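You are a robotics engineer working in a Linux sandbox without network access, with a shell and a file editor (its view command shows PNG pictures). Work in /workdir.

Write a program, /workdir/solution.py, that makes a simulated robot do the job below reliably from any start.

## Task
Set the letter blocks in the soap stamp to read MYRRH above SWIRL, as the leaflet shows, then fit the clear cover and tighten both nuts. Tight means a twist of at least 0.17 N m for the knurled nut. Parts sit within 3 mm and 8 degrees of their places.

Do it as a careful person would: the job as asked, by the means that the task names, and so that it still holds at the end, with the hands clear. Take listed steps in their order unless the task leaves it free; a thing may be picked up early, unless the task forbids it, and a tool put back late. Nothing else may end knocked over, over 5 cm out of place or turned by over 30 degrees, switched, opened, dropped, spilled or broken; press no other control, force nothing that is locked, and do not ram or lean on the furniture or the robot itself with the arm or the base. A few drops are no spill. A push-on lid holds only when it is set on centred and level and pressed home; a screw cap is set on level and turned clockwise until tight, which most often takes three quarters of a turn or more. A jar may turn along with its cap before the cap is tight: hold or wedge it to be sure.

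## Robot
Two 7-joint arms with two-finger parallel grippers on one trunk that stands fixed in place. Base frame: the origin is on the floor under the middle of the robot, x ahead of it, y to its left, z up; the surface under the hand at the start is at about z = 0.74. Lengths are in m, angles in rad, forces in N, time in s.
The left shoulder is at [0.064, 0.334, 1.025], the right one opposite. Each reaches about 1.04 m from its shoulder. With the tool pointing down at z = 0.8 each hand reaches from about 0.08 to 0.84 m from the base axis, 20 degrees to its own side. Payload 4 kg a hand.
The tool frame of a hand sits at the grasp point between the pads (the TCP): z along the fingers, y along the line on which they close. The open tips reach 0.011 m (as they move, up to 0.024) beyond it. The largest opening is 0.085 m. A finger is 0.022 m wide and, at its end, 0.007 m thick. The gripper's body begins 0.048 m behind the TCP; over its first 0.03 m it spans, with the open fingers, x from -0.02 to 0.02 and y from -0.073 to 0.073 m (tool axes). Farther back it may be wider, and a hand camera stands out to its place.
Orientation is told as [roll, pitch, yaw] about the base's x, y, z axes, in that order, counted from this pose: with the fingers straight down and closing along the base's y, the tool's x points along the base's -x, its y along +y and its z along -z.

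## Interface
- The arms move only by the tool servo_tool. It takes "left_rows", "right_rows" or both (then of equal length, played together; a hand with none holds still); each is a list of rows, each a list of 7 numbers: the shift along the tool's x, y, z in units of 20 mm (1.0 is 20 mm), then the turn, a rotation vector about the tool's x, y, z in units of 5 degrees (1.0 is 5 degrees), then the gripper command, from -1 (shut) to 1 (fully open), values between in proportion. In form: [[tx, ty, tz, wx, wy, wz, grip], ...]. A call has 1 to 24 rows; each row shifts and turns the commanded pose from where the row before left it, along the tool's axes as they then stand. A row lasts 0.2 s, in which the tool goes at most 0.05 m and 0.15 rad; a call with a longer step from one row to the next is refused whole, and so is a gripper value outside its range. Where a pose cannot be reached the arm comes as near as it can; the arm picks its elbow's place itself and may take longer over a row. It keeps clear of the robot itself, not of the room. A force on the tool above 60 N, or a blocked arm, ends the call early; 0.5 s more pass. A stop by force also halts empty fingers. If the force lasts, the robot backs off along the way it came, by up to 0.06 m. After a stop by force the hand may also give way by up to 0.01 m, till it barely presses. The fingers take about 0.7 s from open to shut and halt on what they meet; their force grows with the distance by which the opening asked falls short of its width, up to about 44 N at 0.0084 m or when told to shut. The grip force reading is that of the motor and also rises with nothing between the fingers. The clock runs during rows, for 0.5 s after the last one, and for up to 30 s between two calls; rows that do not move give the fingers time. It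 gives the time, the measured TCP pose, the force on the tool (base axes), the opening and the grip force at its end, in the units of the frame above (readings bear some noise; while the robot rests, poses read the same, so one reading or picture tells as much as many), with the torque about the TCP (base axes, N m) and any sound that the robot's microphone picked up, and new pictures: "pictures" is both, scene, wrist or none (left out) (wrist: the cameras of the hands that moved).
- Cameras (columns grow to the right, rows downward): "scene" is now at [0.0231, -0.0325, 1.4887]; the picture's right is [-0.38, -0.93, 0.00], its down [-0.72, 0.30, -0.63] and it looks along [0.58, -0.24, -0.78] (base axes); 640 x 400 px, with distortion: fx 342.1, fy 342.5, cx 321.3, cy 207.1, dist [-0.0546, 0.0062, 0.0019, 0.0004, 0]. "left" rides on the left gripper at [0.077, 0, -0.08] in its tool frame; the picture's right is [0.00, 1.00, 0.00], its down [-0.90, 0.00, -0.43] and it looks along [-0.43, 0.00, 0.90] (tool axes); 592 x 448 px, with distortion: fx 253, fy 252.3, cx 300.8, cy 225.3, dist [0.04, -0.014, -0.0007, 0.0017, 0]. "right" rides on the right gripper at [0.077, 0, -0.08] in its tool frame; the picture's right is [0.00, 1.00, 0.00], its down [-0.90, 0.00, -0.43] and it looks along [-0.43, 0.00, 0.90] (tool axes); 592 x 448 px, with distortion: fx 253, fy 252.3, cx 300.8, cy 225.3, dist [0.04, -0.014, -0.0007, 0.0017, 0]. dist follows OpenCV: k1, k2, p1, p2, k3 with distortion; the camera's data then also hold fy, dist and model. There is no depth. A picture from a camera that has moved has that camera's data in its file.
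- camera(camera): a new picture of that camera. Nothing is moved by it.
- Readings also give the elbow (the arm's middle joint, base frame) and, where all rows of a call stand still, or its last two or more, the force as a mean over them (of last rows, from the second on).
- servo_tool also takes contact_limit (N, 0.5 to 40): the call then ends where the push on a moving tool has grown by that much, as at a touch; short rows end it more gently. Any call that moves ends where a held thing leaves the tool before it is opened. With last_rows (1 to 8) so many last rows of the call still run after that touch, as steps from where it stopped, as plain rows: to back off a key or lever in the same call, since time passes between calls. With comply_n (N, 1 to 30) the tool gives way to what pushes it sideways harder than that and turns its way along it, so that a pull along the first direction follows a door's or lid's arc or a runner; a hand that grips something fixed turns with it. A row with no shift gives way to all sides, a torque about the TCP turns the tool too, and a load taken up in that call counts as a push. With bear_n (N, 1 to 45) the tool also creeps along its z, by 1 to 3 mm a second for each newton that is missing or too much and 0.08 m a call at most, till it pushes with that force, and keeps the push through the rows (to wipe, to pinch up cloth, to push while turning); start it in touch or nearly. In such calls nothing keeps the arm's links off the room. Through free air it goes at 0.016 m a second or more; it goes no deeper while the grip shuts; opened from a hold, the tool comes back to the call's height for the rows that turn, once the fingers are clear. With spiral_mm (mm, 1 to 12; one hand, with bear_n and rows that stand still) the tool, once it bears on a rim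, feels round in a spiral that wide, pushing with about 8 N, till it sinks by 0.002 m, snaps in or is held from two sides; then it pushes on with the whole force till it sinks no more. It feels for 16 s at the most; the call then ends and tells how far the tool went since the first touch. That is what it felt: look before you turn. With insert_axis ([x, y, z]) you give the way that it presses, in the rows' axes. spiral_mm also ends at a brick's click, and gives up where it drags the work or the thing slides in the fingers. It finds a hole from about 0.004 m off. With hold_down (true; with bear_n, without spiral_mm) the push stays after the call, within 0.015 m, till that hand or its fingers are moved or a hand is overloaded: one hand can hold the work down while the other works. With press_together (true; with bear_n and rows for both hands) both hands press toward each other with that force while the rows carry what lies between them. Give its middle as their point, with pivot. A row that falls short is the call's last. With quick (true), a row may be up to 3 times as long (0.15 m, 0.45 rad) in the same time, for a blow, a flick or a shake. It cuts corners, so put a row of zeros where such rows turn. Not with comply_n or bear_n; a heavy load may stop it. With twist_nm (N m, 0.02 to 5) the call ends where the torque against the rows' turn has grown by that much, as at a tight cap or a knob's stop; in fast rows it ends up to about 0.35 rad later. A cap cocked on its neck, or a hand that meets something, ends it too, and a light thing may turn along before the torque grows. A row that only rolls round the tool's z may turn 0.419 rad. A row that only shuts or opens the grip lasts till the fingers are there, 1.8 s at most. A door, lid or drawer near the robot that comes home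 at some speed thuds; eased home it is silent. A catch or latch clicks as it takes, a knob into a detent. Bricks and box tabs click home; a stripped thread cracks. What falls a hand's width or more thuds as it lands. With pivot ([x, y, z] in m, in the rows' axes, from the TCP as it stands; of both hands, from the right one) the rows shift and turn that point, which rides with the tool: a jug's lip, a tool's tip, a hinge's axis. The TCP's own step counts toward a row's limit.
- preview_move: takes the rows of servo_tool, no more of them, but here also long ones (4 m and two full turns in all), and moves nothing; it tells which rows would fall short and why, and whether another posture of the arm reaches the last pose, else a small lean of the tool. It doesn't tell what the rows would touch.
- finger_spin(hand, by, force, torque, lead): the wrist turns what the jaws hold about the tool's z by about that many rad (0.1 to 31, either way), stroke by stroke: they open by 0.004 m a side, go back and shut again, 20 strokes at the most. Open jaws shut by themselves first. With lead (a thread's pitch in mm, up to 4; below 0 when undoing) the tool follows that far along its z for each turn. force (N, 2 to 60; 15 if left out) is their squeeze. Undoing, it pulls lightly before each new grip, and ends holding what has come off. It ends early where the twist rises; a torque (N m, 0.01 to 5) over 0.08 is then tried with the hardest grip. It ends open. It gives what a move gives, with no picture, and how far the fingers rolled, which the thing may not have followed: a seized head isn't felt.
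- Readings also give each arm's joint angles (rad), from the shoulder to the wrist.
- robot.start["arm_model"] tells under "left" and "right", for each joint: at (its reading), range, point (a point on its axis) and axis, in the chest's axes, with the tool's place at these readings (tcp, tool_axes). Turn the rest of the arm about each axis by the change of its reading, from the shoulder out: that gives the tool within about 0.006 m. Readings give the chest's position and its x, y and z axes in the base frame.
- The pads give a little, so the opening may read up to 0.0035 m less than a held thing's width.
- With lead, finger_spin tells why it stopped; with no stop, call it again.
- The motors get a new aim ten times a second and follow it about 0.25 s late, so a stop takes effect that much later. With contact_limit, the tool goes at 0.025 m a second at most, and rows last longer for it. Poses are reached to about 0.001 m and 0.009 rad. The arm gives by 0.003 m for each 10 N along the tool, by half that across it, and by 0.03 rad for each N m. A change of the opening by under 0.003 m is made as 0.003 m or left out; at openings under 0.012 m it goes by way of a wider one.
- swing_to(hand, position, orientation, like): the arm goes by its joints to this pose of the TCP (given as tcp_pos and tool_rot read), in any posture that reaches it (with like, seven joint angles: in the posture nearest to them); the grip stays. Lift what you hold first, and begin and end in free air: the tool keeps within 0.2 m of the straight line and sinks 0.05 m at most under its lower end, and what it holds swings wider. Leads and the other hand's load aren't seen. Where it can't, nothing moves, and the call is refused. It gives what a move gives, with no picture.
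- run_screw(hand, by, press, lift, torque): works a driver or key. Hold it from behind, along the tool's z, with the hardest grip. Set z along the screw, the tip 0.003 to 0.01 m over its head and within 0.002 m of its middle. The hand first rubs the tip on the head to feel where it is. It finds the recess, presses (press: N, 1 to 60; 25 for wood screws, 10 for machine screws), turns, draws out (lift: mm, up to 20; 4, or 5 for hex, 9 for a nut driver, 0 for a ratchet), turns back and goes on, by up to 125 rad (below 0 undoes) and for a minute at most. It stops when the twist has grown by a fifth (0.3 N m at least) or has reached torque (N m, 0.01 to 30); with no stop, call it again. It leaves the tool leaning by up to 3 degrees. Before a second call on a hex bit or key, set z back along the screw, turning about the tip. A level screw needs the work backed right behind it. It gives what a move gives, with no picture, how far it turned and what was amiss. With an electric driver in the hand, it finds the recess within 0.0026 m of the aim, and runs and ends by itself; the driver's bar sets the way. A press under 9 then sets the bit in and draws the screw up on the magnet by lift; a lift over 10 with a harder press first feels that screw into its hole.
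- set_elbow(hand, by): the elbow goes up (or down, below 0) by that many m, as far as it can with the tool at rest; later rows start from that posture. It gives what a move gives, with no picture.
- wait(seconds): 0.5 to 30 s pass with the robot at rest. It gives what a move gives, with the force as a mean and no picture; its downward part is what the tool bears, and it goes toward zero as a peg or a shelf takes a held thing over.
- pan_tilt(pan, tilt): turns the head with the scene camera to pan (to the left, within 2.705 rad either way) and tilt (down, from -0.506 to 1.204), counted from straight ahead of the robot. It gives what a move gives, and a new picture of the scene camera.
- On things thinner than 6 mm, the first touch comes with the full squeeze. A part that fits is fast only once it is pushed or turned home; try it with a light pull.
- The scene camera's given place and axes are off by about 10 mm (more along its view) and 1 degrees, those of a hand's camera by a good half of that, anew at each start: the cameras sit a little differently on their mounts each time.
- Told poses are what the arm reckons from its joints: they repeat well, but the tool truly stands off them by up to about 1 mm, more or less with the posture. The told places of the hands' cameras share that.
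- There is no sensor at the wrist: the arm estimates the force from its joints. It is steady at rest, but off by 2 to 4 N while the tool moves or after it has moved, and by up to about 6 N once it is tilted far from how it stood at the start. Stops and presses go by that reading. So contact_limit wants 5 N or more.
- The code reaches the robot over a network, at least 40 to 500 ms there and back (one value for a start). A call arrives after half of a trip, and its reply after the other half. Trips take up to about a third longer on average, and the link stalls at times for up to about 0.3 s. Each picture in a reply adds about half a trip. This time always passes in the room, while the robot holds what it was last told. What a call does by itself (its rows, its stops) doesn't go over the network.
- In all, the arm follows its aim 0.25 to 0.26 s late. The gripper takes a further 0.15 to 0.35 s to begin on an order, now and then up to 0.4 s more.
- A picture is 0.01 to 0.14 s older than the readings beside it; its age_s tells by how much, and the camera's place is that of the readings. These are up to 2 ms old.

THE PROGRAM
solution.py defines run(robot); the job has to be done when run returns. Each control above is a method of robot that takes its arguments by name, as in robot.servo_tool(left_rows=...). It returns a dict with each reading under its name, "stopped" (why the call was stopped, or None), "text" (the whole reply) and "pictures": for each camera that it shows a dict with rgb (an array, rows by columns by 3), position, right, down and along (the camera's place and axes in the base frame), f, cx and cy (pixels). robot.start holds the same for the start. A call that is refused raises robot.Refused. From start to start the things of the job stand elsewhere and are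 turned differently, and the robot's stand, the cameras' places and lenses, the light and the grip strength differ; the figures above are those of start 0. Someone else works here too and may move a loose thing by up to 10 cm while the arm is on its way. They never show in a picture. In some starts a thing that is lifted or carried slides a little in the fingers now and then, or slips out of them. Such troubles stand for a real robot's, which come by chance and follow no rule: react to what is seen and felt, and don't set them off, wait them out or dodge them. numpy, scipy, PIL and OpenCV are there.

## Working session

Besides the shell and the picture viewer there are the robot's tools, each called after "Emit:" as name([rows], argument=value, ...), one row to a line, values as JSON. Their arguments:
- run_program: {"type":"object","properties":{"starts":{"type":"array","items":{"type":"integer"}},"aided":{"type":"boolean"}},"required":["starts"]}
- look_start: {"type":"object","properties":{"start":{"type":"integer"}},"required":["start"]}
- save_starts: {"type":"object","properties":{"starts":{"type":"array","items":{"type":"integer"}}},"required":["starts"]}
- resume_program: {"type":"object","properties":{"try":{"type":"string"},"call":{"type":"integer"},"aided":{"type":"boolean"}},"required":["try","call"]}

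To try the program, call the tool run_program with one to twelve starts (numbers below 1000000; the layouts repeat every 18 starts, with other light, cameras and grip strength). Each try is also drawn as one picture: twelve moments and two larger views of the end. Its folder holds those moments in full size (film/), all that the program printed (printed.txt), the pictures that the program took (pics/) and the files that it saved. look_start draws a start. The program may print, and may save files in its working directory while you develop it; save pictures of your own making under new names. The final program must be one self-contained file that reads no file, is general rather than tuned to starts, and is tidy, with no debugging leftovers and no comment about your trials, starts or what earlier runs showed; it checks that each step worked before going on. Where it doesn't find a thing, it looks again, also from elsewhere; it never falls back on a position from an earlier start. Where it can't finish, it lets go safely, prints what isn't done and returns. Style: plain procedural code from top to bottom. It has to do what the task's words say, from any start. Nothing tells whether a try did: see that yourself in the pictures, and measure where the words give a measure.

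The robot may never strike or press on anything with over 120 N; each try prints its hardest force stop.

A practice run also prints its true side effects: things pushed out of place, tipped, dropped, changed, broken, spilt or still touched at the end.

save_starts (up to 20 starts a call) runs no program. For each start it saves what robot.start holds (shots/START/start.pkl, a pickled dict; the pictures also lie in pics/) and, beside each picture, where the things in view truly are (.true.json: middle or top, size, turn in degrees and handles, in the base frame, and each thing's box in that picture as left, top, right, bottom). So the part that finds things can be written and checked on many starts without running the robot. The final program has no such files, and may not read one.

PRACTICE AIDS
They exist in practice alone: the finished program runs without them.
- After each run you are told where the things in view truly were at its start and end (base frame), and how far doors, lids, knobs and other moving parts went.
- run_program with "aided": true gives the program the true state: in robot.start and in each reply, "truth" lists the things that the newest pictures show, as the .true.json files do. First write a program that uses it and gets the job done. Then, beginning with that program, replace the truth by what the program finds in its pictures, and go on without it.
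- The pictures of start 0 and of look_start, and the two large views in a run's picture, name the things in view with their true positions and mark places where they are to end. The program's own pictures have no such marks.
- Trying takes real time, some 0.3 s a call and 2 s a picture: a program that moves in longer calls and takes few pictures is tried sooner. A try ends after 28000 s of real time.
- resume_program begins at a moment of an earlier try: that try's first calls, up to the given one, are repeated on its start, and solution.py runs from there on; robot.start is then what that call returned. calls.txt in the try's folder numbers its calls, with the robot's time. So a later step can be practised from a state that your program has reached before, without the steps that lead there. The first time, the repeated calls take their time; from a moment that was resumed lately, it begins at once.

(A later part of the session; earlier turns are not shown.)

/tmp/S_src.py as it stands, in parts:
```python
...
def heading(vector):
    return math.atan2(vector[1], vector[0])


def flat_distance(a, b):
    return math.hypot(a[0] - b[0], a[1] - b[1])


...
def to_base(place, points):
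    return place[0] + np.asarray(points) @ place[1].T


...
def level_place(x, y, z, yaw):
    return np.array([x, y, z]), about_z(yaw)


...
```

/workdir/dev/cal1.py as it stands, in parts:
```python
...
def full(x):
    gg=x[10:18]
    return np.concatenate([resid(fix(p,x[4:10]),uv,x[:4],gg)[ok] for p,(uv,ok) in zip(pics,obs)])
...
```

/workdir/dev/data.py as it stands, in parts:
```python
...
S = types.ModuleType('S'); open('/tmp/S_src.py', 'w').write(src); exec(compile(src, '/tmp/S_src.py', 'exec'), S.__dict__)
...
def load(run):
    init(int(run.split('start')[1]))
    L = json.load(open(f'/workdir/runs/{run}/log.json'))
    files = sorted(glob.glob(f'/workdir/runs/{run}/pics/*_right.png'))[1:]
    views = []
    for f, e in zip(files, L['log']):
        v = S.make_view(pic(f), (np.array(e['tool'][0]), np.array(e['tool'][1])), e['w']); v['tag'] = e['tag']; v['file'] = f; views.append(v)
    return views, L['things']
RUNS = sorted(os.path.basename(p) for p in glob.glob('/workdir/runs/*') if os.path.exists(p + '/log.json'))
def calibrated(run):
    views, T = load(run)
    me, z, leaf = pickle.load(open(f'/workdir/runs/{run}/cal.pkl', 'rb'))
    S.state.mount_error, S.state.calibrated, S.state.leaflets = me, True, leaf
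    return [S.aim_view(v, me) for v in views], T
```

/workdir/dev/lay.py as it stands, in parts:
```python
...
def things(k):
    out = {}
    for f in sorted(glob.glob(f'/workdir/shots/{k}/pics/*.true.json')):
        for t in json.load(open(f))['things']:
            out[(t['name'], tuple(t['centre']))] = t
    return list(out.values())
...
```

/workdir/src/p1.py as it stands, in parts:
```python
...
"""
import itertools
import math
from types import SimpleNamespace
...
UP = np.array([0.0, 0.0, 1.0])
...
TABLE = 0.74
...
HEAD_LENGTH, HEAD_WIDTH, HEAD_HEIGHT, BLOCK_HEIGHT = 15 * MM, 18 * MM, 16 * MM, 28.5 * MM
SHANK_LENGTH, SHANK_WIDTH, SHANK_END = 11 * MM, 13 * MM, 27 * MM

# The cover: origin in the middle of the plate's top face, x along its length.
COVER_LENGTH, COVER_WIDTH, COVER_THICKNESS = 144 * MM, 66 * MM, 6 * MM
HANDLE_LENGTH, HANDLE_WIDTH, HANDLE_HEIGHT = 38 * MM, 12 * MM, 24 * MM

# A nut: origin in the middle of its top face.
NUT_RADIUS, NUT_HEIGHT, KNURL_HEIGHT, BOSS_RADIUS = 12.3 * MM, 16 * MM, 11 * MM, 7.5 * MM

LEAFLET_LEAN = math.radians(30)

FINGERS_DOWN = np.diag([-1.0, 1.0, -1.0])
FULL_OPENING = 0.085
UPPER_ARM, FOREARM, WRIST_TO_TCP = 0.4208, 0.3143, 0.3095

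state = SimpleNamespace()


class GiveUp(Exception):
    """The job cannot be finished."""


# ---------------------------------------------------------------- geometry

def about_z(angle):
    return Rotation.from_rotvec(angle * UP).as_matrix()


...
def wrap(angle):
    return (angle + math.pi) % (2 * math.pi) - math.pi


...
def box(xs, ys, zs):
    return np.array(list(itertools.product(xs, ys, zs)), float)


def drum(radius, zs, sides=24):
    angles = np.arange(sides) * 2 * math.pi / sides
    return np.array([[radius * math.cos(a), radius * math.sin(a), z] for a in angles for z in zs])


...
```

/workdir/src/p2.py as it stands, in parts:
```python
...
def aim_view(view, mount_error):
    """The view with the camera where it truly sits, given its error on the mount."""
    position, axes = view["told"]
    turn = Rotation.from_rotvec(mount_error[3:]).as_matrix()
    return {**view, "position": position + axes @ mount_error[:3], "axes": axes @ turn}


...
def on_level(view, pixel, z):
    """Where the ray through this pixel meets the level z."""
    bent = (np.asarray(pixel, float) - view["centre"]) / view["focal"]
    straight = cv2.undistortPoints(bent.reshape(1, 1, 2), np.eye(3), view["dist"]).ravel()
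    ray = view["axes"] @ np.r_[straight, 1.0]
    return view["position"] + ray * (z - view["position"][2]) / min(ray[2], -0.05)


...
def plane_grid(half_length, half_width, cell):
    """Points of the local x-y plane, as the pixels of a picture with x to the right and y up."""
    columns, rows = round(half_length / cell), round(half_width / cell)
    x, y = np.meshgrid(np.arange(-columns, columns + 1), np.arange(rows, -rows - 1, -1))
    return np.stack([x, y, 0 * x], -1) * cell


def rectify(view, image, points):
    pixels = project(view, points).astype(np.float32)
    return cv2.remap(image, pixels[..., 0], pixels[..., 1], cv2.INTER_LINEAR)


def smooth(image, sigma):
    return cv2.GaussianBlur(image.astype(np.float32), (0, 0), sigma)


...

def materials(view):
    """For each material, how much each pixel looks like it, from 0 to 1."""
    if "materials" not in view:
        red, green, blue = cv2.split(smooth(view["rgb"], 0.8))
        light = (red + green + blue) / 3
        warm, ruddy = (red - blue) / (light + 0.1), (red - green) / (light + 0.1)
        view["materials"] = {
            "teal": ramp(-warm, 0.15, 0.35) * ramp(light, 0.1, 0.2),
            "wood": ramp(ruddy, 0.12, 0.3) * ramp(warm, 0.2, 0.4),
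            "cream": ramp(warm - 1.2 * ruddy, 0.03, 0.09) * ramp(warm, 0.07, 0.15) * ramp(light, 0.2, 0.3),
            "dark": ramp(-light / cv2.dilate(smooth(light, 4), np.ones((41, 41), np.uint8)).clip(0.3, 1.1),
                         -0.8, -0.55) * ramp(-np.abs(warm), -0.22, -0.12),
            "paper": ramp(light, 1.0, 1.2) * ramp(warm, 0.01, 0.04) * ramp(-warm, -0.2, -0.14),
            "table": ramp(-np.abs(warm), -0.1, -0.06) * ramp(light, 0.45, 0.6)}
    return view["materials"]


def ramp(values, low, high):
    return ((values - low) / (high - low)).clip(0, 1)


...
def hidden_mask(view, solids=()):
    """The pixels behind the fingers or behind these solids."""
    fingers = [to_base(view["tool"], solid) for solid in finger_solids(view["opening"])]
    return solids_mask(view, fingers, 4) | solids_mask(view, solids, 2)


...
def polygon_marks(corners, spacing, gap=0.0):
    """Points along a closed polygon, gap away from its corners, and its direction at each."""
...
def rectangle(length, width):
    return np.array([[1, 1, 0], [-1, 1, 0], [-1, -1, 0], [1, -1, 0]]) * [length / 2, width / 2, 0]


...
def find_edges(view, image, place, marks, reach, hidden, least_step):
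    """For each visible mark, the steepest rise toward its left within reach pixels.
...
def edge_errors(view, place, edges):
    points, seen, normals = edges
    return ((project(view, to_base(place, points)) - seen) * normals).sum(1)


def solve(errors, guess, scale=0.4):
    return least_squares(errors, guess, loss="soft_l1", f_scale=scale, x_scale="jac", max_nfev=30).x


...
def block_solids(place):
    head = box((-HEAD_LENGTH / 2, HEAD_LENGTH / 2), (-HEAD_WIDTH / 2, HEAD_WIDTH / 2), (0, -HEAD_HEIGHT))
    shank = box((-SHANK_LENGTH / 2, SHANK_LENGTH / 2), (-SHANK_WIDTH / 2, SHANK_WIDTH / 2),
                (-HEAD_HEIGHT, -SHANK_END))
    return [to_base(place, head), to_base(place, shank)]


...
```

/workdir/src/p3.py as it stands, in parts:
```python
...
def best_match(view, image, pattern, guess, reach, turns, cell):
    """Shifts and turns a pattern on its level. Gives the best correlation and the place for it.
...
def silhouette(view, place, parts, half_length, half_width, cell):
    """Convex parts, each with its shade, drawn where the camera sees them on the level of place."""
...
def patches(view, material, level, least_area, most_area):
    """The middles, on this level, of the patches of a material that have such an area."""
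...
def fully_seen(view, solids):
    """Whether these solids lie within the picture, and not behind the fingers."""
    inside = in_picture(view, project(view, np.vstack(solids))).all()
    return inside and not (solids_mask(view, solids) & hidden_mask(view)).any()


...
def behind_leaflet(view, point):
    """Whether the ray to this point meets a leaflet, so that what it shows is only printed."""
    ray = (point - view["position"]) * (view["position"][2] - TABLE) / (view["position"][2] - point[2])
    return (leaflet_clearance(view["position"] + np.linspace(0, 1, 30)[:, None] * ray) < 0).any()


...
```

```bash
cd /workdir && cat dev/t1.py dev/t2.py dev/hold.py dev/mont.py; python3 -c "
import sys; sys.path.insert(0,'dev')
from lay import *
for t in things(4): print(t)
" | cut -c1-260
```

```text
from data import *
def F(L): return [(S.to_base(f, [[0, h, 0], [0, -h, 0]])[:, :2].round(3).tolist()) for f, h in L]
for run in RUNS:
    views, T = load(run); t0 = time.time()
    sv = [v for v in views if v['tag'] == 'survey']
    S.state.leaflets = S.find_leaflets(sv[6:]); l0 = S.state.leaflets
    body = S.find_body(sv, ())
    me, b, res = S.calibrate([v for v in views if v['tag'] == 'cal'], body)
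    sv = [S.aim_view(v, me) for v in sv]; leaf = S.find_leaflets(sv[6:])
    print(run, F(l0), '\n   ', F(leaf), round(time.time() - t0, 1))
    pickle.dump((me, b[0][2], leaf), open(f'/workdir/runs/{run}/cal.pkl', 'wb'))
from data import *
rows = []
for run in ('019_start10', '019_start4', '019_start5'):
    views, T = calibrated(run)
    v = views[7]; m = S.materials(v)
    im = (v['rgb'] * 150).clip(0, 255).astype(np.uint8)
    a = np.dstack([m['wood'], m['cream'], m['teal']]); b = np.dstack([m['paper'], m['dark'], m['table']])
    rows.append(np.hstack([im, (a * 255).astype(np.uint8), (b * 255).astype(np.uint8)])[:330])
Image.fromarray(np.vstack(rows)).save('m.png')
import sys, pickle, time; sys.path.insert(0,'/workdir/dev'); sys.path.insert(0,'/workdir')
from lay import *
import solution as S
from solution import *
class R: pass
def init(k):
    r = R(); r.start = pickle.load(open(f'/workdir/shots/{k}/start.pkl','rb')); S.begin(r)
def plan(body, end):
    A, B = to_base(body, STUDS[end]), to_base(body, STUDS[1 - end])
    out = []
    for off in (0, 0.4, -0.4, 0.8, -0.8, 1.2, -1.2, 1.57, -1.57):
        for lean in (0.65, 0.85):
            Rr = tool_frame(heading(B - A) + off + np.pi, -lean)
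            p = (B + 0.037 * UP - 0.019 * Rr[:, 2], Rr)
            q = find_posture('left', [raised(p, 0.07), p])
            if q is None: continue
            pts = forward_kinematics('left', q)[1]
            seg = np.vstack([np.linspace(pts[5], pts[3], 8), np.linspace(pts[3], pts[1], 8)])
            clear = np.hypot(*(seg - A)[:, :2].T).min()
            out.append((off, lean, round(clear, 2))); break
    return out
if __name__ == '__main__':
  for k in range(18):
    init(k)
    b = [t for t in things(k) if t['name'] == 'stamp body'][0]
    body = level_place(*b['centre'][:2], 0.758, np.radians(b['yaw']))
    t = time.time(); print(k, b['centre'][:2], b['yaw'], [[(o[0], o[1], float(o[2])) for o in plan(body, e)][:2] for e in (0, 1)], round(time.time() - t, 1))
import sys
from PIL import Image
out=sys.argv[1]; cols=int(sys.argv[2]); sc=float(sys.argv[3]); fs=sys.argv[4:]
ims=[Image.open(f).convert('RGB') for f in fs]
ims=[im.resize((int(im.width*sc),int(im.height*sc)),Image.LANCZOS) for im in ims]
w=max(i.width for i in ims);h=max(i.height for i in ims)
W=Image.new('RGB',(w*cols,h*((len(ims)+cols-1)//cols)))
for i,im in enumerate(ims): W.paste(im,((i%cols)*w,(i//cols)*h))
W.save(out)
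{'name': 'stamp body', 'centre': [0.538, -0.408, 0.768], 'size': [0.144, 0.07, 0.055], 'yaw': -90.0, 'tilt': 0, 'foot_top_z': [0.74, 0.795], 'box': [349, 219, 400, 252]}
{'name': 'letter m block', 'centre': [0.421, -0.211, 0.754], 'size': [0.015, 0.018, 0.029], 'yaw': -12.0, 'tilt': 0, 'foot_top_z': [0.74, 0.769], 'box': [329, 280, 336, 290]}
{'name': 'letter y block', 'centre': [0.456, -0.539, 0.754], 'size': [0.015, 0.018, 0.029], 'yaw': -124.0, 'tilt': 0, 'foot_top_z': [0.74, 0.769], 'box': [421, 235, 427, 245]}
{'name': 'letter r block', 'centre': [0.405, -0.727, 0.754], 'size': [0.015, 0.018, 0.029], 'yaw': -15.0, 'tilt': 0, 'foot_top_z': [0.74, 0.769], 'box': [478, 229, 487, 238]}
{'name': 'letter r block', 'centre': [0.454, -0.432, 0.754], 'size': [0.015, 0.018, 0.029], 'yaw': -84.0, 'tilt': 0, 'foot_top_z': [0.74, 0.769], 'box': [391, 246, 399, 256]}
{'name': 'letter h block', 'centre': [0.697, -0.243, 0.754], 'size': [0.015, 0.018, 0.029], 'yaw': -39.0, 'tilt': 0, 'foot_top_z': [0.74, 0.769], 'box': [306, 210, 312, 219]}
{'name': 'letter s block', 'centre': [0.532, -0.719, 0.749], 'size': [0.015, 0.018, 0.029], 'yaw': -57.0, 'tilt': 90, 'foot_top_z': [0.74, 0.758], 'box': [449, 206, 460, 215]}
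{'name': 'letter w block', 'centre': [0.672, -0.638, 0.754], 'size': [0.015, 0.018, 0.029], 'yaw': -43.0, 'tilt': 0, 'foot_top_z': [0.74, 0.769], 'box': [409, 185, 416, 193]}
{'name': 'letter i block', 'centre': [0.471, -0.111, 0.754], 'size': [0.015, 0.018, 0.029], 'yaw': -46.0, 'tilt': 0, 'foot_top_z': [0.74, 0.769], 'box': [288, 277, 297, 287]}
{'name': 'letter r block', 'centre': [0.724, -0.668, 0.754], 'size': [0.015, 0.018, 0.029], 'yaw': -72.0, 'tilt': 0, 'foot_top_z': [0.74, 0.769], 'box': [407, 174, 415, 182]}
{'name': 'letter l block', 'centre': [0.431, -0.322, 0.754], 'size': [0.015, 0.018, 0.029], 'yaw': -95.0, 'tilt': 0, 'foot_top_z': [0.74, 0.769], 'box': [363, 264, 371, 274]}
{'name': 'stamp cover', 'centre': [0.646, -0.403, 0.755], 'size': [0.144, 0.066, 0.03], 'yaw': -92.0, 'tilt': 0, 'foot_top_z': [0.74, 0.77], 'box': [335, 202, 379, 226]}
{'name': 'knurled nut', 'centre': [0.634, -0.054, 0.748], 'size': [0.025, 0.025, 0.016], 'yaw': -70.0, 'tilt': 0, 'foot_top_z': [0.74, 0.756]}
{'name': 'knurled nut', 'centre': [0.689, -0.709, 0.748], 'size': [0.025, 0.025, 0.016], 'yaw': -101.0, 'tilt': 0, 'foot_top_z': [0.74, 0.756], 'box': [421, 180, 428, 186]}
{'name': 'spacer ring', 'centre': [0.491, 0.013, 0.745], 'size': [0.016, 0.016, 0.01], 'yaw': -90.0, 'tilt': 0, 'foot_top_z': [0.74, 0.75], 'box': [244, 291, 251, 297]}
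{'name': 'spacer ring', 'centre': [0.496, 0.07, 0.745], 'size': [0.016, 0.016, 0.01], 'yaw': -90.0, 'tilt': 0, 'foot_top_z': [0.74, 0.75], 'box': [224, 296, 230, 303]}
```

View /workdir/start0/pics/000_scene.png

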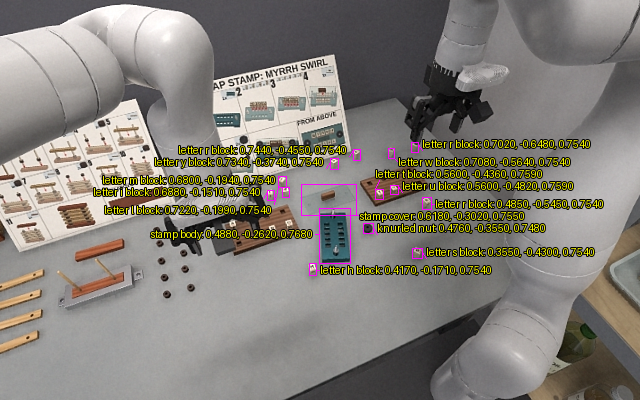

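```bash
cd /workdir/dev && cat > t3.py <<'EOF'
from data import *
tiles = []
for run in RUNS:
    views, T = calibrated(run)
    row = []
    for v in views:
        if v['tag'].endswith('block'):
            # the thing under the tool
            c = v['tool'][0] + 0.075 * v['tool'][1][:, 2]
            t = min(T, key=lambda t: S.flat_distance(t['centre'], c))
            pl = S.level_place(*t['centre'][:2], 0.7685, np.radians(t['yaw']))
            im = S.rectify(v, v['rgb'], S.to_base(pl, S.plane_grid(0.018, 0.018, 0.00025)))
            row.append((im * 150).clip(0, 255).astype(np.uint8))
    while len(row) < 10: row.append(row[0] * 0)
    tiles.append(np.hstack(row[:10]))
Image.fromarray(np.vstack(tiles)).save('m.png')
EOF
python3 t3.py
```

```text
(no output)
```

View /workdir/dev/m.png

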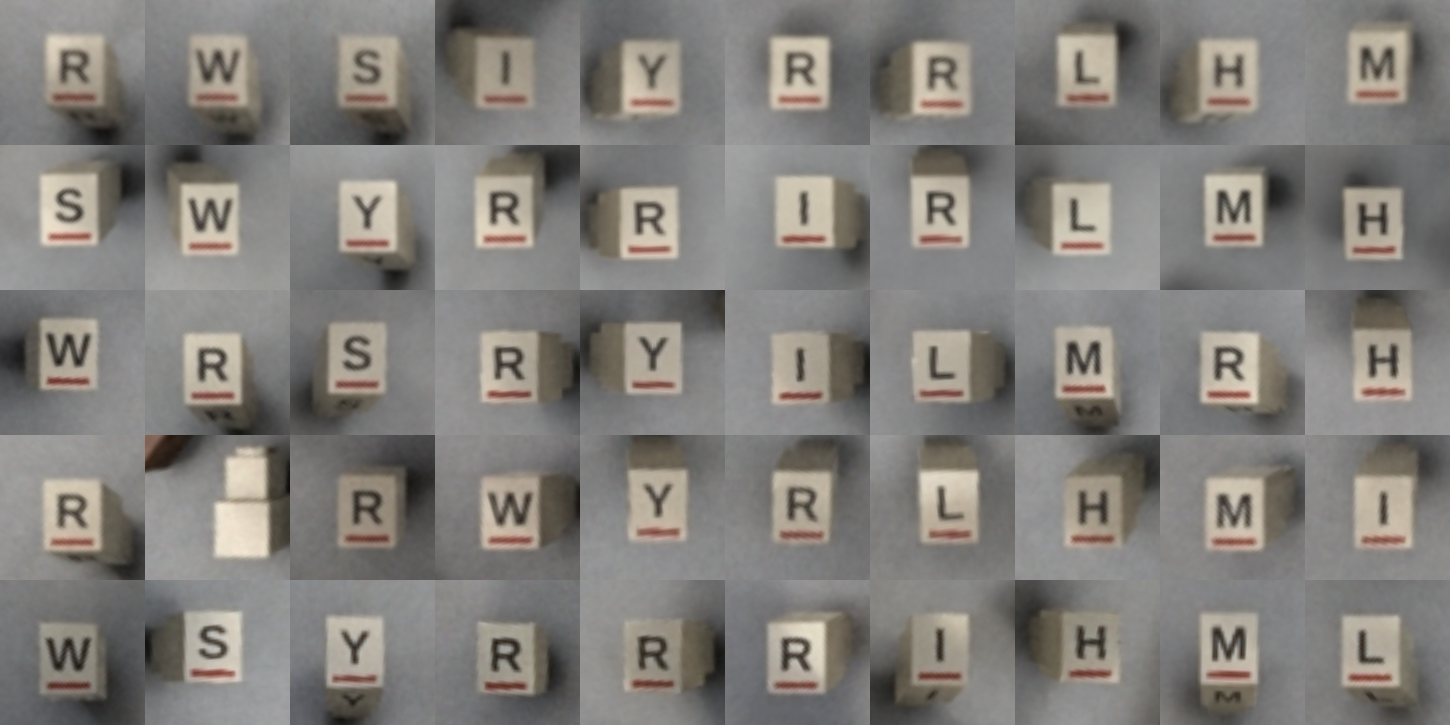

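```bash
cd /workdir/dev && cat > t4.py <<'EOF'
from data import *
MM = 1e-3
acc = {}; stats = []
for run in RUNS:
    views, T = calibrated(run)
    for v in views:
        if v['tag'] in ('survey', 'cal'): continue
        for t in T:
            if not t['name'].endswith('block') or t['tilt']: continue
            z = t['foot_top_z'][0] + 0.0285
            pl = S.level_place(*t['centre'][:2], z, np.radians(t['yaw']))
            if np.linalg.norm(pl[0] - v['position']) > 0.21 or not S.fully_seen(v, S.block_solids(pl)[:1]): continue
            img = S.smooth(v['rgb'][..., 0], 0.6)
            marks = S.polygon_marks(S.rectangle(15 * MM, 18 * MM), 1 * MM, 1.5 * MM)
            # coarse by bar
            def pat(p):
                g = S.plane_grid(0.007, 0.0085, 0.00025); return S.smooth((np.abs(g[..., 0]) < 0.0055) & (np.abs(g[..., 1] + 0.0066) < 0.0009), 2)
            sc, pl = S.best_match(v, v['rgb'][..., 0] - v['rgb'][..., 1], pat, pl, 0.004, [0], 0.00025)
            vals = np.r_[pl[0][:2], S.heading(pl[1][:, 0])]
            for reach in (2, 1.5, 1.5):
                p = S.level_place(vals[0], vals[1], z, vals[2])
                e, vis = S.find_edges(v, img, p, marks, reach, np.zeros(img.shape, np.uint8), 0.03)
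                vals = S.solve(lambda w: S.edge_errors(v, S.level_place(w[0], w[1], z, w[2]), e), vals)
            p = S.level_place(vals[0], vals[1], z, vals[2])
            if len(e[0]) < 0.85 * vis: continue
            im = S.rectify(v, v['rgb'], S.to_base(p, S.plane_grid(0.010, 0.011, 0.0001)))
            base = np.median(im[35:45, 50:150].reshape(-1, 3), 0)
            acc.setdefault(t['name'][7], []).append(im / base); stats.append(base)
print({k: len(v) for k, v in acc.items()})
s = np.array(stats); l = s.mean(1); print('light', np.percentile(l, [0, 10, 50, 90, 100]), 'warm', np.percentile((s[:, 0] - s[:, 2]) / (l + .1), [0, 10, 50, 90, 100]), 'ruddy', np.percentile((s[:, 0] - s[:, 1]) / (l + .1), [0, 10, 50, 90, 100]))
avg = {k: np.mean(v, 0) for k, v in acc.items()}; pickle.dump(avg, open('avg.pkl', 'wb'))
ims = [(avg[k] * 200).clip(0, 255).astype(np.uint8) for k in sorted(avg)]
while len(ims) % 7: ims.append(ims[0] * 0)
Image.fromarray(np.vstack([np.hstack(ims[i:i + 7]) for i in range(0, len(ims), 7)])).save('m.png')
m = np.mean(list(avg.values()), 0); r = m[..., 0] - m[..., 1]
print('bar y', [(round(11 - i * .1, 1), round(float(r[i, 70:130].mean()), 2)) for i in range(160, 195, 2)])
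print('bar x', [(round(i * .1 - 10, 1), round(float(r[173:179, i].mean()), 2)) for i in list(range(36, 56, 3)) + list(range(146, 166, 3))], m[176, 100])
EOF
python3 t4.py
```

```text
{'r': 31, 's': 7, 'w': 7, 'u': 10, 't': 10, 'i': 12, 'y': 11, 'o': 5, 'l': 11, 'h': 7, 'm': 9, 'a': 3, 'n': 4, 'e': 1}
light [0.91367054 1.08259158 1.30333966 1.54010997 1.80524313] warm [-0.01211624  0.04961673  0.13156798  0.16193233  0.18139635] ruddy [-0.04791481  0.00057434  0.04202165  0.05935344  0.07635508]
bar y [(-5.0, 0.05), (-5.2, 0.07), (-5.4, 0.1), (-5.6, 0.14), (-5.8, 0.18), (-6.0, 0.22), (-6.2, 0.26), (-6.4, 0.29), (-6.6, 0.3), (-6.8, 0.3), (-7.0, 0.28), (-7.2, 0.25), (-7.4, 0.21), (-7.6, 0.17), (-7.8, 0.12), (-8.0, 0.09), (-8.2, 0.06), (-8.4, 0.05)]
bar x [(-6.4, 0.02), (-6.1, 0.04), (-5.8, 0.07), (-5.5, 0.11), (-5.2, 0.15), (-4.9, 0.19), (-4.6, 0.23), (4.6, 0.24), (4.9, 0.21), (5.2, 0.17), (5.5, 0.12), (5.8, 0.08), (6.1, 0.05), (6.4, 0.03)] [0.71213233 0.41093737 0.3852238 ]
```

View /workdir/dev/m.png

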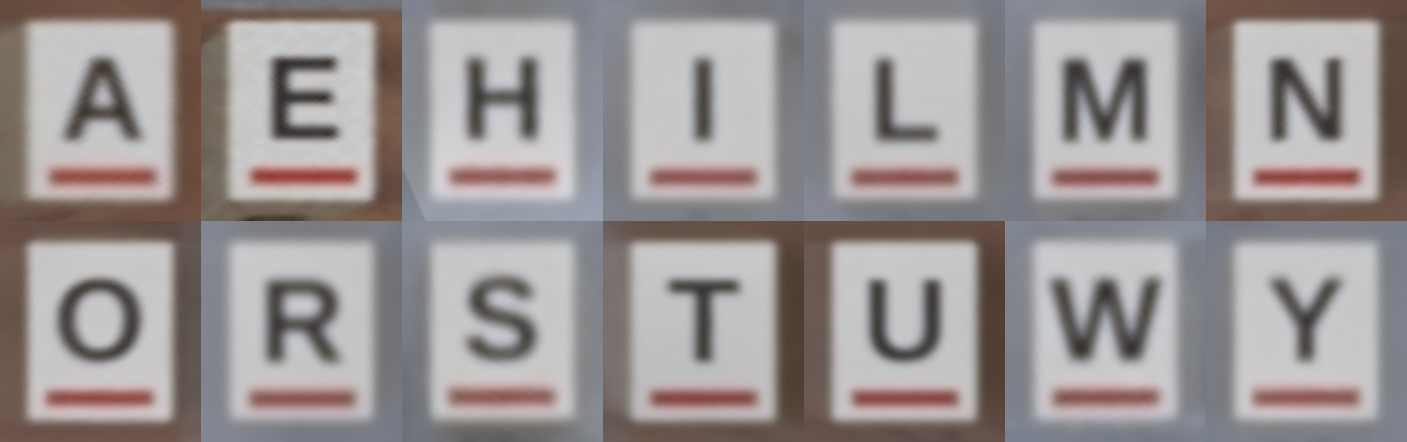

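```bash
cd /workdir/dev && cat > t5.py <<'EOF'
from data import *
from scipy.optimize import least_squares
avg = pickle.load(open('avg.pkl', 'rb'))
L = {
'M': [(-3.4,-3),(-3.4,5),(0,-3),(3.4,5),(3.4,-3)],
'Y': [(-3,5),(0,.5),(0,-3),(0,.5),(3,5)],
'R': [(-2.6,-3),(-2.6,4.5),(1.5,4.5),(2.9,3.4),(2.9,1.9),(1.5,0.8),(-2.6,0.8),(0.8,0.8),(3,-3)],
'H': [(-2.6,5),(-2.6,-3),(-2.6,1.1),(2.6,1.1),(2.6,5),(2.6,-3)],
'S': [(2.6,3.4),(1.5,4.5),(-1.3,4.5),(-2.4,3.3),(-1.8,1.8),(2,0.5),(2.7,-1),(1.5,-2.4),(-1.6,-2.4),(-2.8,-1.1)],
'W': [(-4.8,5),(-2.6,-3),(0,5),(2.6,-3),(4.8,5)],
'I': [(0,5),(0,-3)],
'L': [(-2,5),(-2,-2.4),(2.6,-2.4)],
'T': [(-2.8,4.5),(2.8,4.5),(0,4.5),(0,-3)],
'U': [(-2.7,5),(-2.7,-1),(-1.2,-2.4),(1.2,-2.4),(2.7,-1),(2.7,5)],
'O': [(-1.4,4.5),(1.4,4.5),(3.2,2.7),(3.2,-0.6),(1.4,-2.4),(-1.4,-2.4),(-3.2,-0.6),(-3.2,2.7),(-1.4,4.5)],
'N': [(-2.7,-3),(-2.7,5),(2.7,-3),(2.7,5)],
'E': [(2.7,4.5),(-2.3,4.5),(-2.3,1.1),(2.4,1.1),(-2.3,1.1),(-2.3,-2.4),(2.8,-2.4)],
'A': [(-3.2,-3),(0,5),(3.2,-3),(2.1,-0.3),(-2.1,-0.3)]}
g = S.plane_grid(10, 11, 0.1)[::2, ::2, :2]
def draw(P, th=1.6):
    d = np.full(g.shape[:2], 99.)
    for a, b in zip(P[:-1], P[1:]):
        t = (((g - a) @ (b - a)) / max((b - a) @ (b - a), 1e-6)).clip(0, 1)
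        d = np.minimum(d, np.linalg.norm(g - a - t[..., None] * (b - a), axis=-1))
    return S.smooth(((th / 2 - d) / 0.2 + 0.5).clip(0, 1), 2.8)
m = (np.abs(g[..., 0]) < 6.2) & (g[..., 1] > -4.6) & (g[..., 1] < 7.3)
ims = []
for k, P in L.items():
    tgt = 1 - avg[k.lower()][::2, ::2, 1]
    U, inv = np.unique(np.array(P, float), axis=0, return_inverse=True)
    def f(v): return np.r_[(draw(v[2:].reshape(-1, 2)[inv.ravel()]) * v[0] + v[1] - tgt)[m], 0.3 * (v[2:] - U.ravel())]
    r = least_squares(f, np.r_[0.8, 0, U.ravel()], diff_step=None, jac='3-point', x_scale=1, max_nfev=25) if False else None
    v = np.r_[0.8, 0, U.ravel()]
    for it in range(12):
        e = f(v); J = np.stack([(f(v + 0.02 * d) - e) / 0.02 for d in np.eye(len(v))], 1); v = v - 0.7 * np.linalg.lstsq(J, e, rcond=None)[0]
    Q = v[2:].reshape(-1, 2)[inv.ravel()].round(1)
    print('    "%s": %s,' % (k, [tuple(float(x) + 0 for x in p) for p in Q]), round(np.corrcoef(draw(Q)[m], tgt[m])[0, 1], 3), v[:2].round(2))
    ims.append(np.vstack([tgt, draw(Q) * v[0]]))
Image.fromarray((255 - np.hstack(ims).clip(0, 1) * 255).astype(np.uint8)).save('m.png')
rows = []
for run in RUNS:
    views, T = calibrated(run); row = []
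    for v in views:
        if v['tag'] in ('knurled nut', 'stamp cover'):
            c = v['tool'][0] + 0.075 * v['tool'][1][:, 2]
            t = min(T, key=lambda t: S.flat_distance(t['centre'], c))
            if v['tag'] == 'knurled nut': pl = S.level_place(*t['centre'][:2], 0.756, S.heading(v['tool'][1][:, 0])); gr = S.plane_grid(0.025, 0.025, 0.00025)
            else: pl = S.level_place(*t['centre'][:2], 0.746, np.radians(t['yaw'])); gr = S.plane_grid(0.1, 0.05, 0.0005)
            row.append((v['tag'], (S.rectify(v, v['rgb'], S.to_base(pl, gr)) * 170).clip(0, 255).astype(np.uint8)))
    r = np.hstack([i for _, i in sorted(row, key=lambda x: x[0])]); rows.append(np.pad(r, ((0, 0), (0, 803 - r.shape[1]), (0, 0))))
Image.fromarray(np.vstack(rows)).save('m2.png')
EOF
python3 t5.py
```

```text
    "M": [(-3.6, -2.5), (-3.1, 5.0), (-0.1, -2.1), (3.0, 5.0), (3.5, -2.3)], 0.965 [ 0.68 -0.01]
    "Y": [(-2.7, 4.7), (0.0, 0.5), (-0.1, -2.3), (0.0, 0.5), (2.6, 4.7)], 0.991 [ 0.69 -0.01]
    "R": [(-2.6, -2.4), (-2.7, 4.4), (1.2, 4.5), (2.7, 3.6), (2.9, 2.1), (1.3, 0.5), (-2.6, 0.7), (0.5, 0.9), (2.9, -2.5)], 0.986 [ 0.71 -0.01]
    "H": [(-2.7, 4.7), (-2.6, -2.2), (-2.7, 1.3), (2.7, 1.3), (2.6, 4.7), (2.7, -2.2)], 0.991 [ 0.73 -0.03]
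    "S": [(2.3, 4.0), (1.0, 4.8), (-1.3, 4.8), (-2.7, 3.6), (-2.2, 2.0), (2.3, 0.7), (2.7, -1.0), (1.3, -2.2), (-1.4, -2.2), (-2.9, -1.2)], 0.987 [ 0.64 -0.01]
    "W": [(-4.7, 4.7), (-2.5, -2.7), (0.1, 4.8), (2.6, -2.6), (4.8, 4.7)], 0.978 [ 0.7  -0.02]
    "I": [(0.0, 4.5), (0.0, -2.3)], 0.997 [ 0.73 -0.  ]
    "L": [(-2.0, 4.5), (-2.1, -2.3), (2.5, -2.4)], 0.99 [ 0.69 -0.  ]
    "T": [(-2.6, 4.5), (2.7, 4.5), (0.0, 4.1), (0.0, -2.5)], 0.975 [0.71 0.02]
    "U": [(-2.7, 4.5), (-2.6, -1.1), (-1.2, -2.3), (1.3, -2.3), (2.7, -1.1), (2.8, 4.5)], 0.986 [ 0.76 -0.01]
    "O": [(-1.5, 4.5), (1.4, 4.5), (3.1, 2.8), (3.1, -0.5), (1.1, -2.4), (-1.5, -2.3), (-3.3, -0.6), (-3.3, 2.8), (-1.5, 4.5)], 0.979 [ 0.73 -0.02]
    "N": [(-2.8, -2.3), (-2.6, 4.8), (2.6, -2.6), (2.8, 4.6)], 0.978 [ 0.72 -0.02]
    "E": [(2.8, 4.7), (-2.3, 4.6), (-2.1, 1.3), (2.4, 1.3), (-2.1, 1.3), (-2.3, -2.1), (3.0, -2.2)], 0.968 [ 0.78 -0.04]
    "A": [(-2.9, -2.4), (0.2, 5.1), (3.3, -2.3), (2.1, -0.2), (-2.1, -0.3)], 0.982 [ 0.68 -0.01]
```

View /workdir/dev/m2.png

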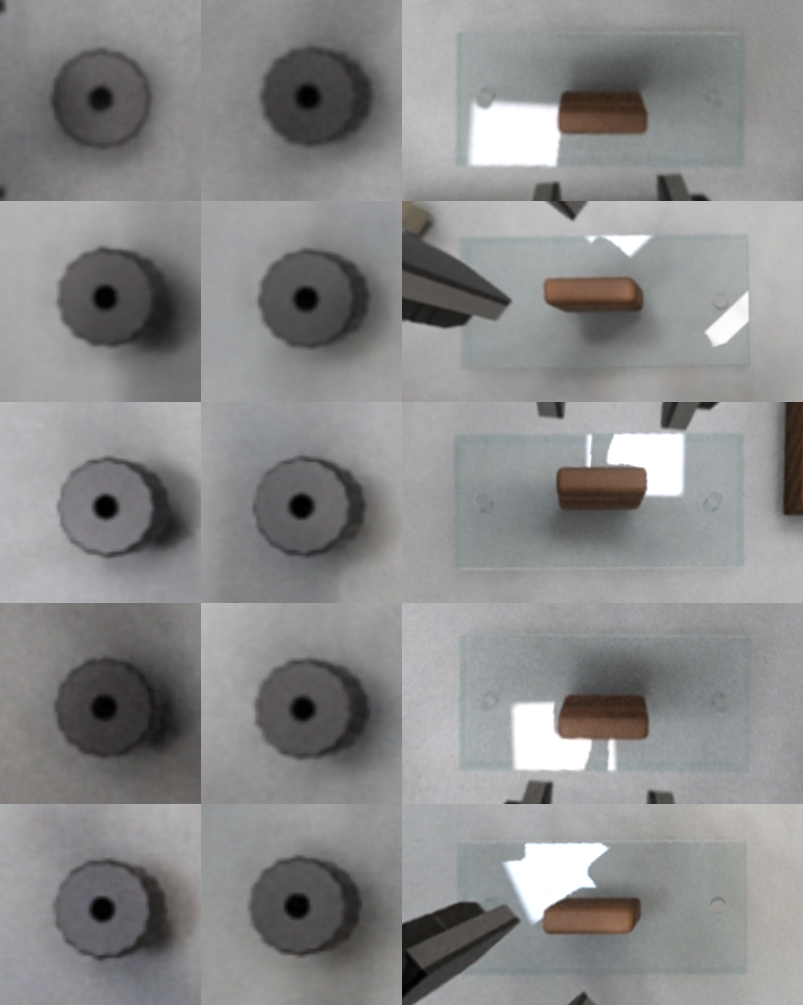

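```bash
cd /workdir && python3 - <<'EOF'
import re
p = open('src/p2.py').read()
old = p[p.index('def materials(view):'):p.index('def ramp(')]
new = '''def materials(view):
    """For each material, how much each pixel looks like it, from 0 to 1."""
    if "materials" not in view:
        red, green, blue = cv2.split(smooth(view["rgb"], 0.8))
        light = (red + green + blue) / 3
        warm, ruddy = (red - blue) / (light + 0.1), (red - green) / (light + 0.1)
        grey = ramp(-np.abs(warm), -0.09, -0.05) * ramp(light, 0.45, 0.6) + 1e-3
        relative = light * smooth(grey, 18) / smooth(grey * light, 18).clip(1e-4)
        wood = ramp(ruddy, 0.12, 0.3) * ramp(warm, 0.2, 0.4)
        sallow = ramp(warm - 1.2 * ruddy, 0.03, 0.09) * ramp(warm, 0.07, 0.15) * ramp(light, 0.2, 0.3)
        bright = ramp(relative, 1.12, 1.28) * ramp(warm, -0.01, 0.02)
        view["materials"] = {
            "teal": ramp(-warm, 0.15, 0.35) * ramp(light, 0.1, 0.2),
            "wood": wood,
            "cream": np.maximum(sallow, bright) * ramp(-ruddy, -0.16, -0.1),
            "paper": ramp(light, 1.0, 1.2) * ramp(warm, 0.0, 0.03) * ramp(-warm, -0.2, -0.14)}
    return view["materials"]


'''
open('src/p2.py', 'w').write(p.replace(old, new))
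p = open('src/p1.py').read()
p = p.replace('import itertools\n', 'import functools\nimport itertools\n')
p = p.replace('''SHANK_LENGTH, SHANK_WIDTH, SHANK_END = 11 * MM, 13 * MM, 27 * MM
''', '''SHANK_LENGTH, SHANK_WIDTH, SHANK_END = 11 * MM, 13 * MM, 27 * MM

# The letters on the blocks, spares included, each as one stroke of a pen (millimetres).
STROKES = {
    "A": [(-3.0, -2.4), (0.1, 5.0), (3.2, -2.4), (2.1, -0.3), (-2.1, -0.3)],
    "E": [(2.8, 4.6), (-2.2, 4.6), (-2.2, 1.3), (2.4, 1.3), (-2.2, 1.3), (-2.2, -2.2), (3.0, -2.2)],
    "H": [(-2.7, 4.6), (-2.7, -2.3), (-2.7, 1.3), (2.7, 1.3), (2.7, 4.6), (2.7, -2.3)],
    "I": [(0.0, 4.5), (0.0, -2.3)],
    "L": [(-2.0, 4.5), (-2.0, -2.3), (2.5, -2.3)],
    "M": [(-3.5, -2.4), (-3.2, 4.8), (0.0, -2.1), (3.2, 4.8), (3.5, -2.4)],
    "N": [(-2.7, -2.3), (-2.7, 4.7), (2.7, -2.5), (2.7, 4.6)],
    "O": [(-1.4, 4.5), (1.4, 4.5), (3.2, 2.8), (3.2, -0.6), (1.3, -2.4), (-1.3, -2.4), (-3.2, -0.6),
          (-3.2, 2.8), (-1.4, 4.5)],
    "R": [(-2.6, -2.4), (-2.6, 4.5), (1.2, 4.5), (2.7, 3.6), (2.9, 2.1), (1.3, 0.7), (-2.6, 0.7),
          (0.5, 0.7), (2.9, -2.5)],
    "S": [(2.3, 4.0), (1.0, 4.7), (-1.3, 4.7), (-2.7, 3.6), (-2.2, 2.0), (2.3, 0.7), (2.7, -1.0),
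          (1.3, -2.3), (-1.4, -2.3), (-2.9, -1.2)],
    "T": [(-2.7, 4.5), (2.7, 4.5), (0.0, 4.5), (0.0, -2.4)],
    "U": [(-2.7, 4.5), (-2.7, -1.1), (-1.2, -2.3), (1.2, -2.3), (2.7, -1.1), (2.7, 4.5)],
    "W": [(-4.7, 4.7), (-2.5, -2.6), (0.0, 4.8), (2.5, -2.6), (4.7, 4.7)],
    "Y": [(-2.7, 4.7), (0.0, 0.5), (0.0, -2.3), (0.0, 0.5), (2.7, 4.7)]}
BAR_OFFSET = 6.7 * MM
''')
open('src/p1.py', 'w').write(p)
EOF
cat > src/p4.py <<'EOF'
# ---------------------------------------------------------------- finding blocks, nuts and the cover

@functools.lru_cache(maxsize=None)
def face_drawing(letters, blur):
    """A block's top with the mean of these letters over the red bar, blurred by tenths of a millimetre."""
    face = np.ones((161, 131, 3), np.float32)
    for letter in letters:
        ink = np.zeros(face.shape[:2], np.uint8)
        stroke = np.array(STROKES[letter]) * [10, -10] + [65, 80]
        cv2.polylines(ink, [np.round(stroke).astype(np.int32)], False, 1, 15)
        face -= 0.72 * ink[..., None] / len(letters)
    face[139:156, 13:118] = [0.67, 0.25, 0.23]
    return cv2.GaussianBlur(face, (0, 0), blur, borderType=cv2.BORDER_REPLICATE)[::5, ::5].copy()


def match_face(view, guess, letters, reach, turns):
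    blur = round(0.9 * np.linalg.norm(guess[0] - view["position"]) / view["focal"][0] / (0.1 * MM))
    return best_match(view, view["rgb"], lambda _: face_drawing(letters, blur), guess, reach,
                      np.radians(turns), 0.5 * MM)


def read_block(view, guess):
    """The upright block near this place, or None."""
    score, place = match_face(view, guess, "".join(STROKES), 2.5 * MM, range(-12, 13, 6))
    if score < 0.55:
        return None
    letter = max(STROKES, key=lambda letter: match_face(view, place, letter, 1.5 * MM, (-4, 0, 4))[0])
    score, place = match_face(view, place, letter, 1.5 * MM, range(-8, 9, 2))
    return SimpleNamespace(kind="block", letter=letter, place=place, score=score) if score > 0.78 else None


def small_spots(view, image, level, least, most_area):
    """The small spots where the image stands out by more than least: middle and heading of each."""
    image = cv2.morphologyEx(smooth(image, 0.8), cv2.MORPH_TOPHAT, np.ones((17, 17), np.uint8))
    _, labels, stats, middles = cv2.connectedComponentsWithStats(
        ((image > least) & (hidden_mask(view) == 0)).astype(np.uint8))
    spots = []
    for label in range(1, len(stats)):
        point = on_level(view, middles[label], level)
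        pixel_size = np.linalg.norm(point - view["position"]) / view["focal"][0]
        if stats[label, 4] >= 5 and stats[label, 4] * pixel_size ** 2 < most_area and in_range(view, point):
            along = np.linalg.eigh(np.cov(np.nonzero(labels == label)[::-1]))[1][:, 1]
            spots.append((point, heading(on_level(view, middles[label] + along, level) - point)))
    return spots


def in_range(view, point):
    """Whether the camera is near enough and steep enough over this point to tell what stands there."""
    height = view["position"][2] - point[2]
    return flat_distance(point, view["position"]) < min(1.15 * height, 0.22) and not behind_leaflet(view, point)


def find_upright_blocks(view):
    red, green, blue = cv2.split(view["rgb"])
    redness = (2 * red - green - blue) / cv2.dilate(smooth(green, 1), np.ones((7, 7), np.uint8)).clip(0.5)
    blocks = []
    for bar, yaw in small_spots(view, redness, TABLE + BLOCK_HEIGHT, 0.14, 70 * MM ** 2):
        for axes in (about_z(yaw), about_z(yaw + math.pi)):
            blocks.append(read_block(view, (bar + BAR_OFFSET * axes[:, 1], axes)))
    return strongest([block for block in blocks if block])


def strongest(things):
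    """Of things that claim the same spot, only the one that matches best."""
    kept = []
    for thing in sorted(things, key=lambda thing: -thing.score):
        if all(flat_distance(thing.place[0], other.place[0]) > 12 * MM for other in kept):
            kept.append(thing)
    return kept


def nut_solids(place):
    return [to_base(place, drum(NUT_RADIUS, (0, -KNURL_HEIGHT))),
            to_base(place, drum(BOSS_RADIUS, (-KNURL_HEIGHT, -NUT_HEIGHT)))]


def match_nut(view, guess, reach):
    """The nut near this place, or None. It is told by its plain grey top with the black bore."""
    def pattern(place):
        parts = [(solid, 0.55) for solid in nut_solids(place)]
        parts += [(to_base(place, drum(NUT_RADIUS - 0.7 * MM, (0,))), 0.35), (to_base(place, drum(3 * MM, (0,))), 0.9)]
        return -silhouette(view, place, parts, 15 * MM, 15 * MM, 0.5 * MM)

    score, place = best_match(view, view["rgb"].mean(2), pattern, guess, reach, [0], 0.5 * MM)
    ring = rectify(view, view["rgb"], to_base(place, [drum(7.5 * MM, (0,))]))[0]
    bore = rectify(view, view["rgb"], to_base(place, [drum(1 * MM, (0,))]))[0]
    plain = np.ptp(ring.mean(0)) < 0.15 * ring.mean() and ring.mean(1).std() < 0.15 * ring.mean()
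    if score < 0.55 or not plain or bore.mean() > 0.6 * ring.mean():
        return None
    return SimpleNamespace(kind="nut", letter="", place=place, score=score)


def find_nuts(view):
    darkness = -np.log(view["rgb"].mean(2) + 0.15)
    nuts = [match_nut(view, (bore, np.eye(3)), 3 * MM)
            for bore, _ in small_spots(view, darkness, TABLE + NUT_HEIGHT, 0.35, 80 * MM ** 2)]
    return strongest([nut for nut in nuts if nut])


def cover_solids(place):
    """The handle with its rounded edges, and the plate."""
    half, round_off = np.array([HANDLE_LENGTH, HANDLE_WIDTH, HANDLE_HEIGHT]) / 2, 2 * MM
    handle = np.vstack([box(*np.outer(half - round_off * (1 - axis), [-1, 1])) for axis in np.eye(3)])
    plate = box((-COVER_LENGTH / 2, COVER_LENGTH / 2), (-COVER_WIDTH / 2, COVER_WIDTH / 2), (0, -COVER_THICKNESS))
    return [to_base(place, handle + half * UP), to_base(place, plate)]


def match_cover(view, guess, reach, turns):
    """The cover near this place, or None. It is told by its wooden handle."""
    for cell, reach, turns in ((1.5 * MM, reach, turns), (0.5 * MM, 3 * MM, range(-9, 10, 3))):
        score, guess = best_match(view, materials(view)["wood"], lambda place: silhouette(
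            view, place, [(cover_solids(place)[0], 1)], 0.045, 0.036, cell), guess, reach, np.radians(turns), cell)
    return SimpleNamespace(kind="cover", letter="", place=guess, score=score) if score > 0.88 else None


def find_covers(view):
    covers = [match_cover(view, (point - HANDLE_HEIGHT / 2 * UP, np.eye(3)), 6 * MM, range(0, 180, 10))
              for point in patches(view, "wood", TABLE + COVER_THICKNESS + HANDLE_HEIGHT / 2, 3e-4, 2e-3)
              if in_range(view, point)]
    return [cover for cover in covers if cover]


EOF
cat > dev/t6.py <<'EOF'
from data import *
tot = {}; tm = {}
for run in RUNS:
    views, T = calibrated(run)
    seen = {}
    for i, v in enumerate(views):
        found = []
        for fn in (S.find_upright_blocks, S.find_nuts, S.find_covers):
            t0 = time.time(); found += fn(v); tm[fn.__name__] = tm.get(fn.__name__, 0) + time.time() - t0
        used = set()
        for f in found:
            t = min(T, key=lambda t: S.flat_distance(t['centre'], f.place[0])); d = S.flat_distance(t['centre'], f.place[0])
            want = {'block': 'letter %s block' % f.letter.lower(), 'nut': 'knurled nut', 'cover': 'stamp cover'}[f.kind]
            if d > 0.012 or t['name'] != want: print(run, i, 'FALSE', f.kind, f.letter, round(f.score, 2), f.place[0].round(3), t['name'], round(d, 3)); continue
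            used.add(id(t)); tot.setdefault((f.kind, v['tag'] == 'survey'), []).append(f.score)
            dy = S.wrap(S.heading(f.place[1][:, 0]) - np.radians(t['yaw']))
            if f.kind == 'cover': dy = S.wrap(2 * dy) / 2
            if f.kind != 'nut': tot.setdefault((f.kind + ' yaw', v['tag'] == 'survey'), []).append(abs(np.degrees(dy)))
            if t['foot_top_z'][0] < 0.742: seen.setdefault(id(t), (f.kind, []))[1].append((v['tag'] == 'survey', f.place[0][:2]))
        for t in T:
            c = np.r_[t['centre'][:2], t['foot_top_z'][1]]
            if id(t) not in used and (t['name'].endswith('block') or t['name'] in ('knurled nut', 'stamp cover')) and not t['tilt'] and S.in_range(v, c) and S.fully_seen(v, [c + S.drum(0.015, (0, -0.01))]):
                print(run, i, v['tag'], 'MISS', t['name'], round(np.linalg.norm(c - v['position']), 3), round(S.flat_distance(c, v['position']), 3))
    for kind, L in seen.values():
        if len(L) > 2:
            m = np.median([p for _, p in L], 0)
            for s, p in L: tot.setdefault((kind + ' pos', s), []).append(np.linalg.norm(p - m) * 1e3)
for k in sorted(tot): print(k, len(tot[k]), np.percentile(tot[k], [0, 5, 50, 95, 100]).round(2))
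print(tm)
EOF
cd dev && python3 t6.py | tail -70
```

```text
019_start4 8 survey MISS letter h block 0.315 0.193
019_start4 9 cal MISS letter t block 0.204 0.131
019_start4 9 cal MISS letter o block 0.229 0.167
019_start4 10 cal MISS letter l block 0.199 0.116
019_start4 12 FALSE nut  0.6 [ 0.44  -0.335  0.756] letter l block 0.015
019_start4 12 cal MISS letter y block 0.248 0.151
019_start4 12 cal MISS letter r block 0.213 0.08
019_start4 13 FALSE nut  0.63 [ 0.412 -0.741  0.756] letter r block 0.015
019_start4 14 letter s block MISS letter w block 0.219 0.154
019_start4 16 FALSE nut  0.64 [ 0.681 -0.648  0.756] letter w block 0.013
019_start4 16 letter r block MISS letter r block 0.177 0.049
019_start4 17 FALSE nut  0.69 [ 0.683 -0.649  0.756] letter w block 0.015
019_start4 17 letter w block MISS letter r block 0.158 0.023
019_start4 18 FALSE nut  0.65 [ 0.467 -0.55   0.756] letter y block 0.016
019_start4 20 stamp cover MISS letter h block 0.233 0.173
019_start4 24 letter i block MISS letter e block 0.195 0.124
019_start5 0 survey MISS letter y block 0.257 0.106
019_start5 0 survey MISS letter r block 0.32 0.219
019_start5 1 survey MISS letter m block 0.305 0.196
019_start5 2 survey MISS letter m block 0.24 0.057
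019_start5 3 survey MISS letter m block 0.285 0.163
019_start5 3 survey MISS letter o block 0.303 0.199
019_start5 3 survey MISS letter n block 0.276 0.154
019_start5 4 survey MISS letter r block 0.316 0.212
019_start5 4 survey MISS letter o block 0.239 0.071
019_start5 4 survey MISS letter n block 0.254 0.111
019_start5 4 survey MISS letter a block 0.3 0.194
019_start5 5 survey MISS letter y block 0.302 0.192
019_start5 5 survey MISS letter s block 0.295 0.181
019_start5 5 survey MISS knurled nut 0.32 0.205
019_start5 5 survey MISS letter u block 0.232 0.043
019_start5 5 survey MISS letter t block 0.238 0.069
019_start5 6 survey MISS letter w block 0.306 0.178
019_start5 6 survey MISS letter t block 0.299 0.172
019_start5 7 survey MISS letter r block 0.329 0.215
019_start5 7 survey MISS letter r block 0.253 0.051
019_start5 7 survey MISS letter h block 0.26 0.078
019_start5 8 survey MISS letter h block 0.321 0.205
019_start5 8 survey MISS letter i block 0.328 0.215
019_start5 8 survey MISS letter l block 0.298 0.167
019_start5 9 cal MISS letter u block 0.223 0.159
019_start5 9 cal MISS letter t block 0.198 0.121
019_start5 10 cal MISS letter r block 0.205 0.127
019_start5 10 cal MISS letter t block 0.236 0.177
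019_start5 12 cal MISS letter r block 0.253 0.161
019_start5 12 cal MISS letter u block 0.244 0.153
019_start5 12 cal MISS letter t block 0.218 0.107
019_start5 14 FALSE nut  0.73 [ 0.574 -0.761  0.756] letter s block 0.015
019_start5 15 FALSE nut  0.61 [ 0.486 -0.681  0.756] letter y block 0.014
019_start5 16 knurled nut MISS letter y block 0.182 0.091
019_start5 21 letter h block MISS letter r block 0.201 0.124
019_start5 21 letter h block MISS letter h block 0.174 0.073
019_start5 22 stamp cover MISS letter r block 0.232 0.17
('block', False) 144 [0.81 0.91 0.95 0.97 0.98]
('block', True) 63 [0.87 0.9  0.94 0.96 0.98]
('block pos', False) 65 [0.   0.04 0.29 1.03 2.18]
('block pos', True) 23 [0.06 0.09 0.41 0.99 1.23]
('block yaw', False) 144 [0.0000e+00 3.0000e-02 3.5000e-01 1.2000e+00 1.7977e+02]
('block yaw', True) 63 [0.   0.02 0.28 1.04 1.19]
('cover', False) 15 [0.89 0.89 0.92 0.93 0.93]
('cover', True) 9 [0.88 0.88 0.92 0.92 0.92]
('cover pos', False) 14 [0.02 0.04 0.21 0.74 1.06]
('cover pos', True) 8 [0.09 0.13 0.53 2.04 2.57]
('cover yaw', False) 15 [0.09 0.14 2.09 4.35 4.47]
('cover yaw', True) 9 [1.05 1.31 3.43 5.57 5.8 ]
('nut', False) 27 [0.76 0.79 0.92 0.95 0.95]
('nut', True) 16 [0.84 0.86 0.91 0.93 0.94]
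('nut pos', False) 26 [0.09 0.19 0.88 2.65 3.09]
('nut pos', True) 15 [0.   0.05 0.52 1.44 1.56]
{'find_upright_blocks': 36.383111238479614, 'find_nuts': 13.830890417098999, 'find_covers': 6.81412672996521}
```

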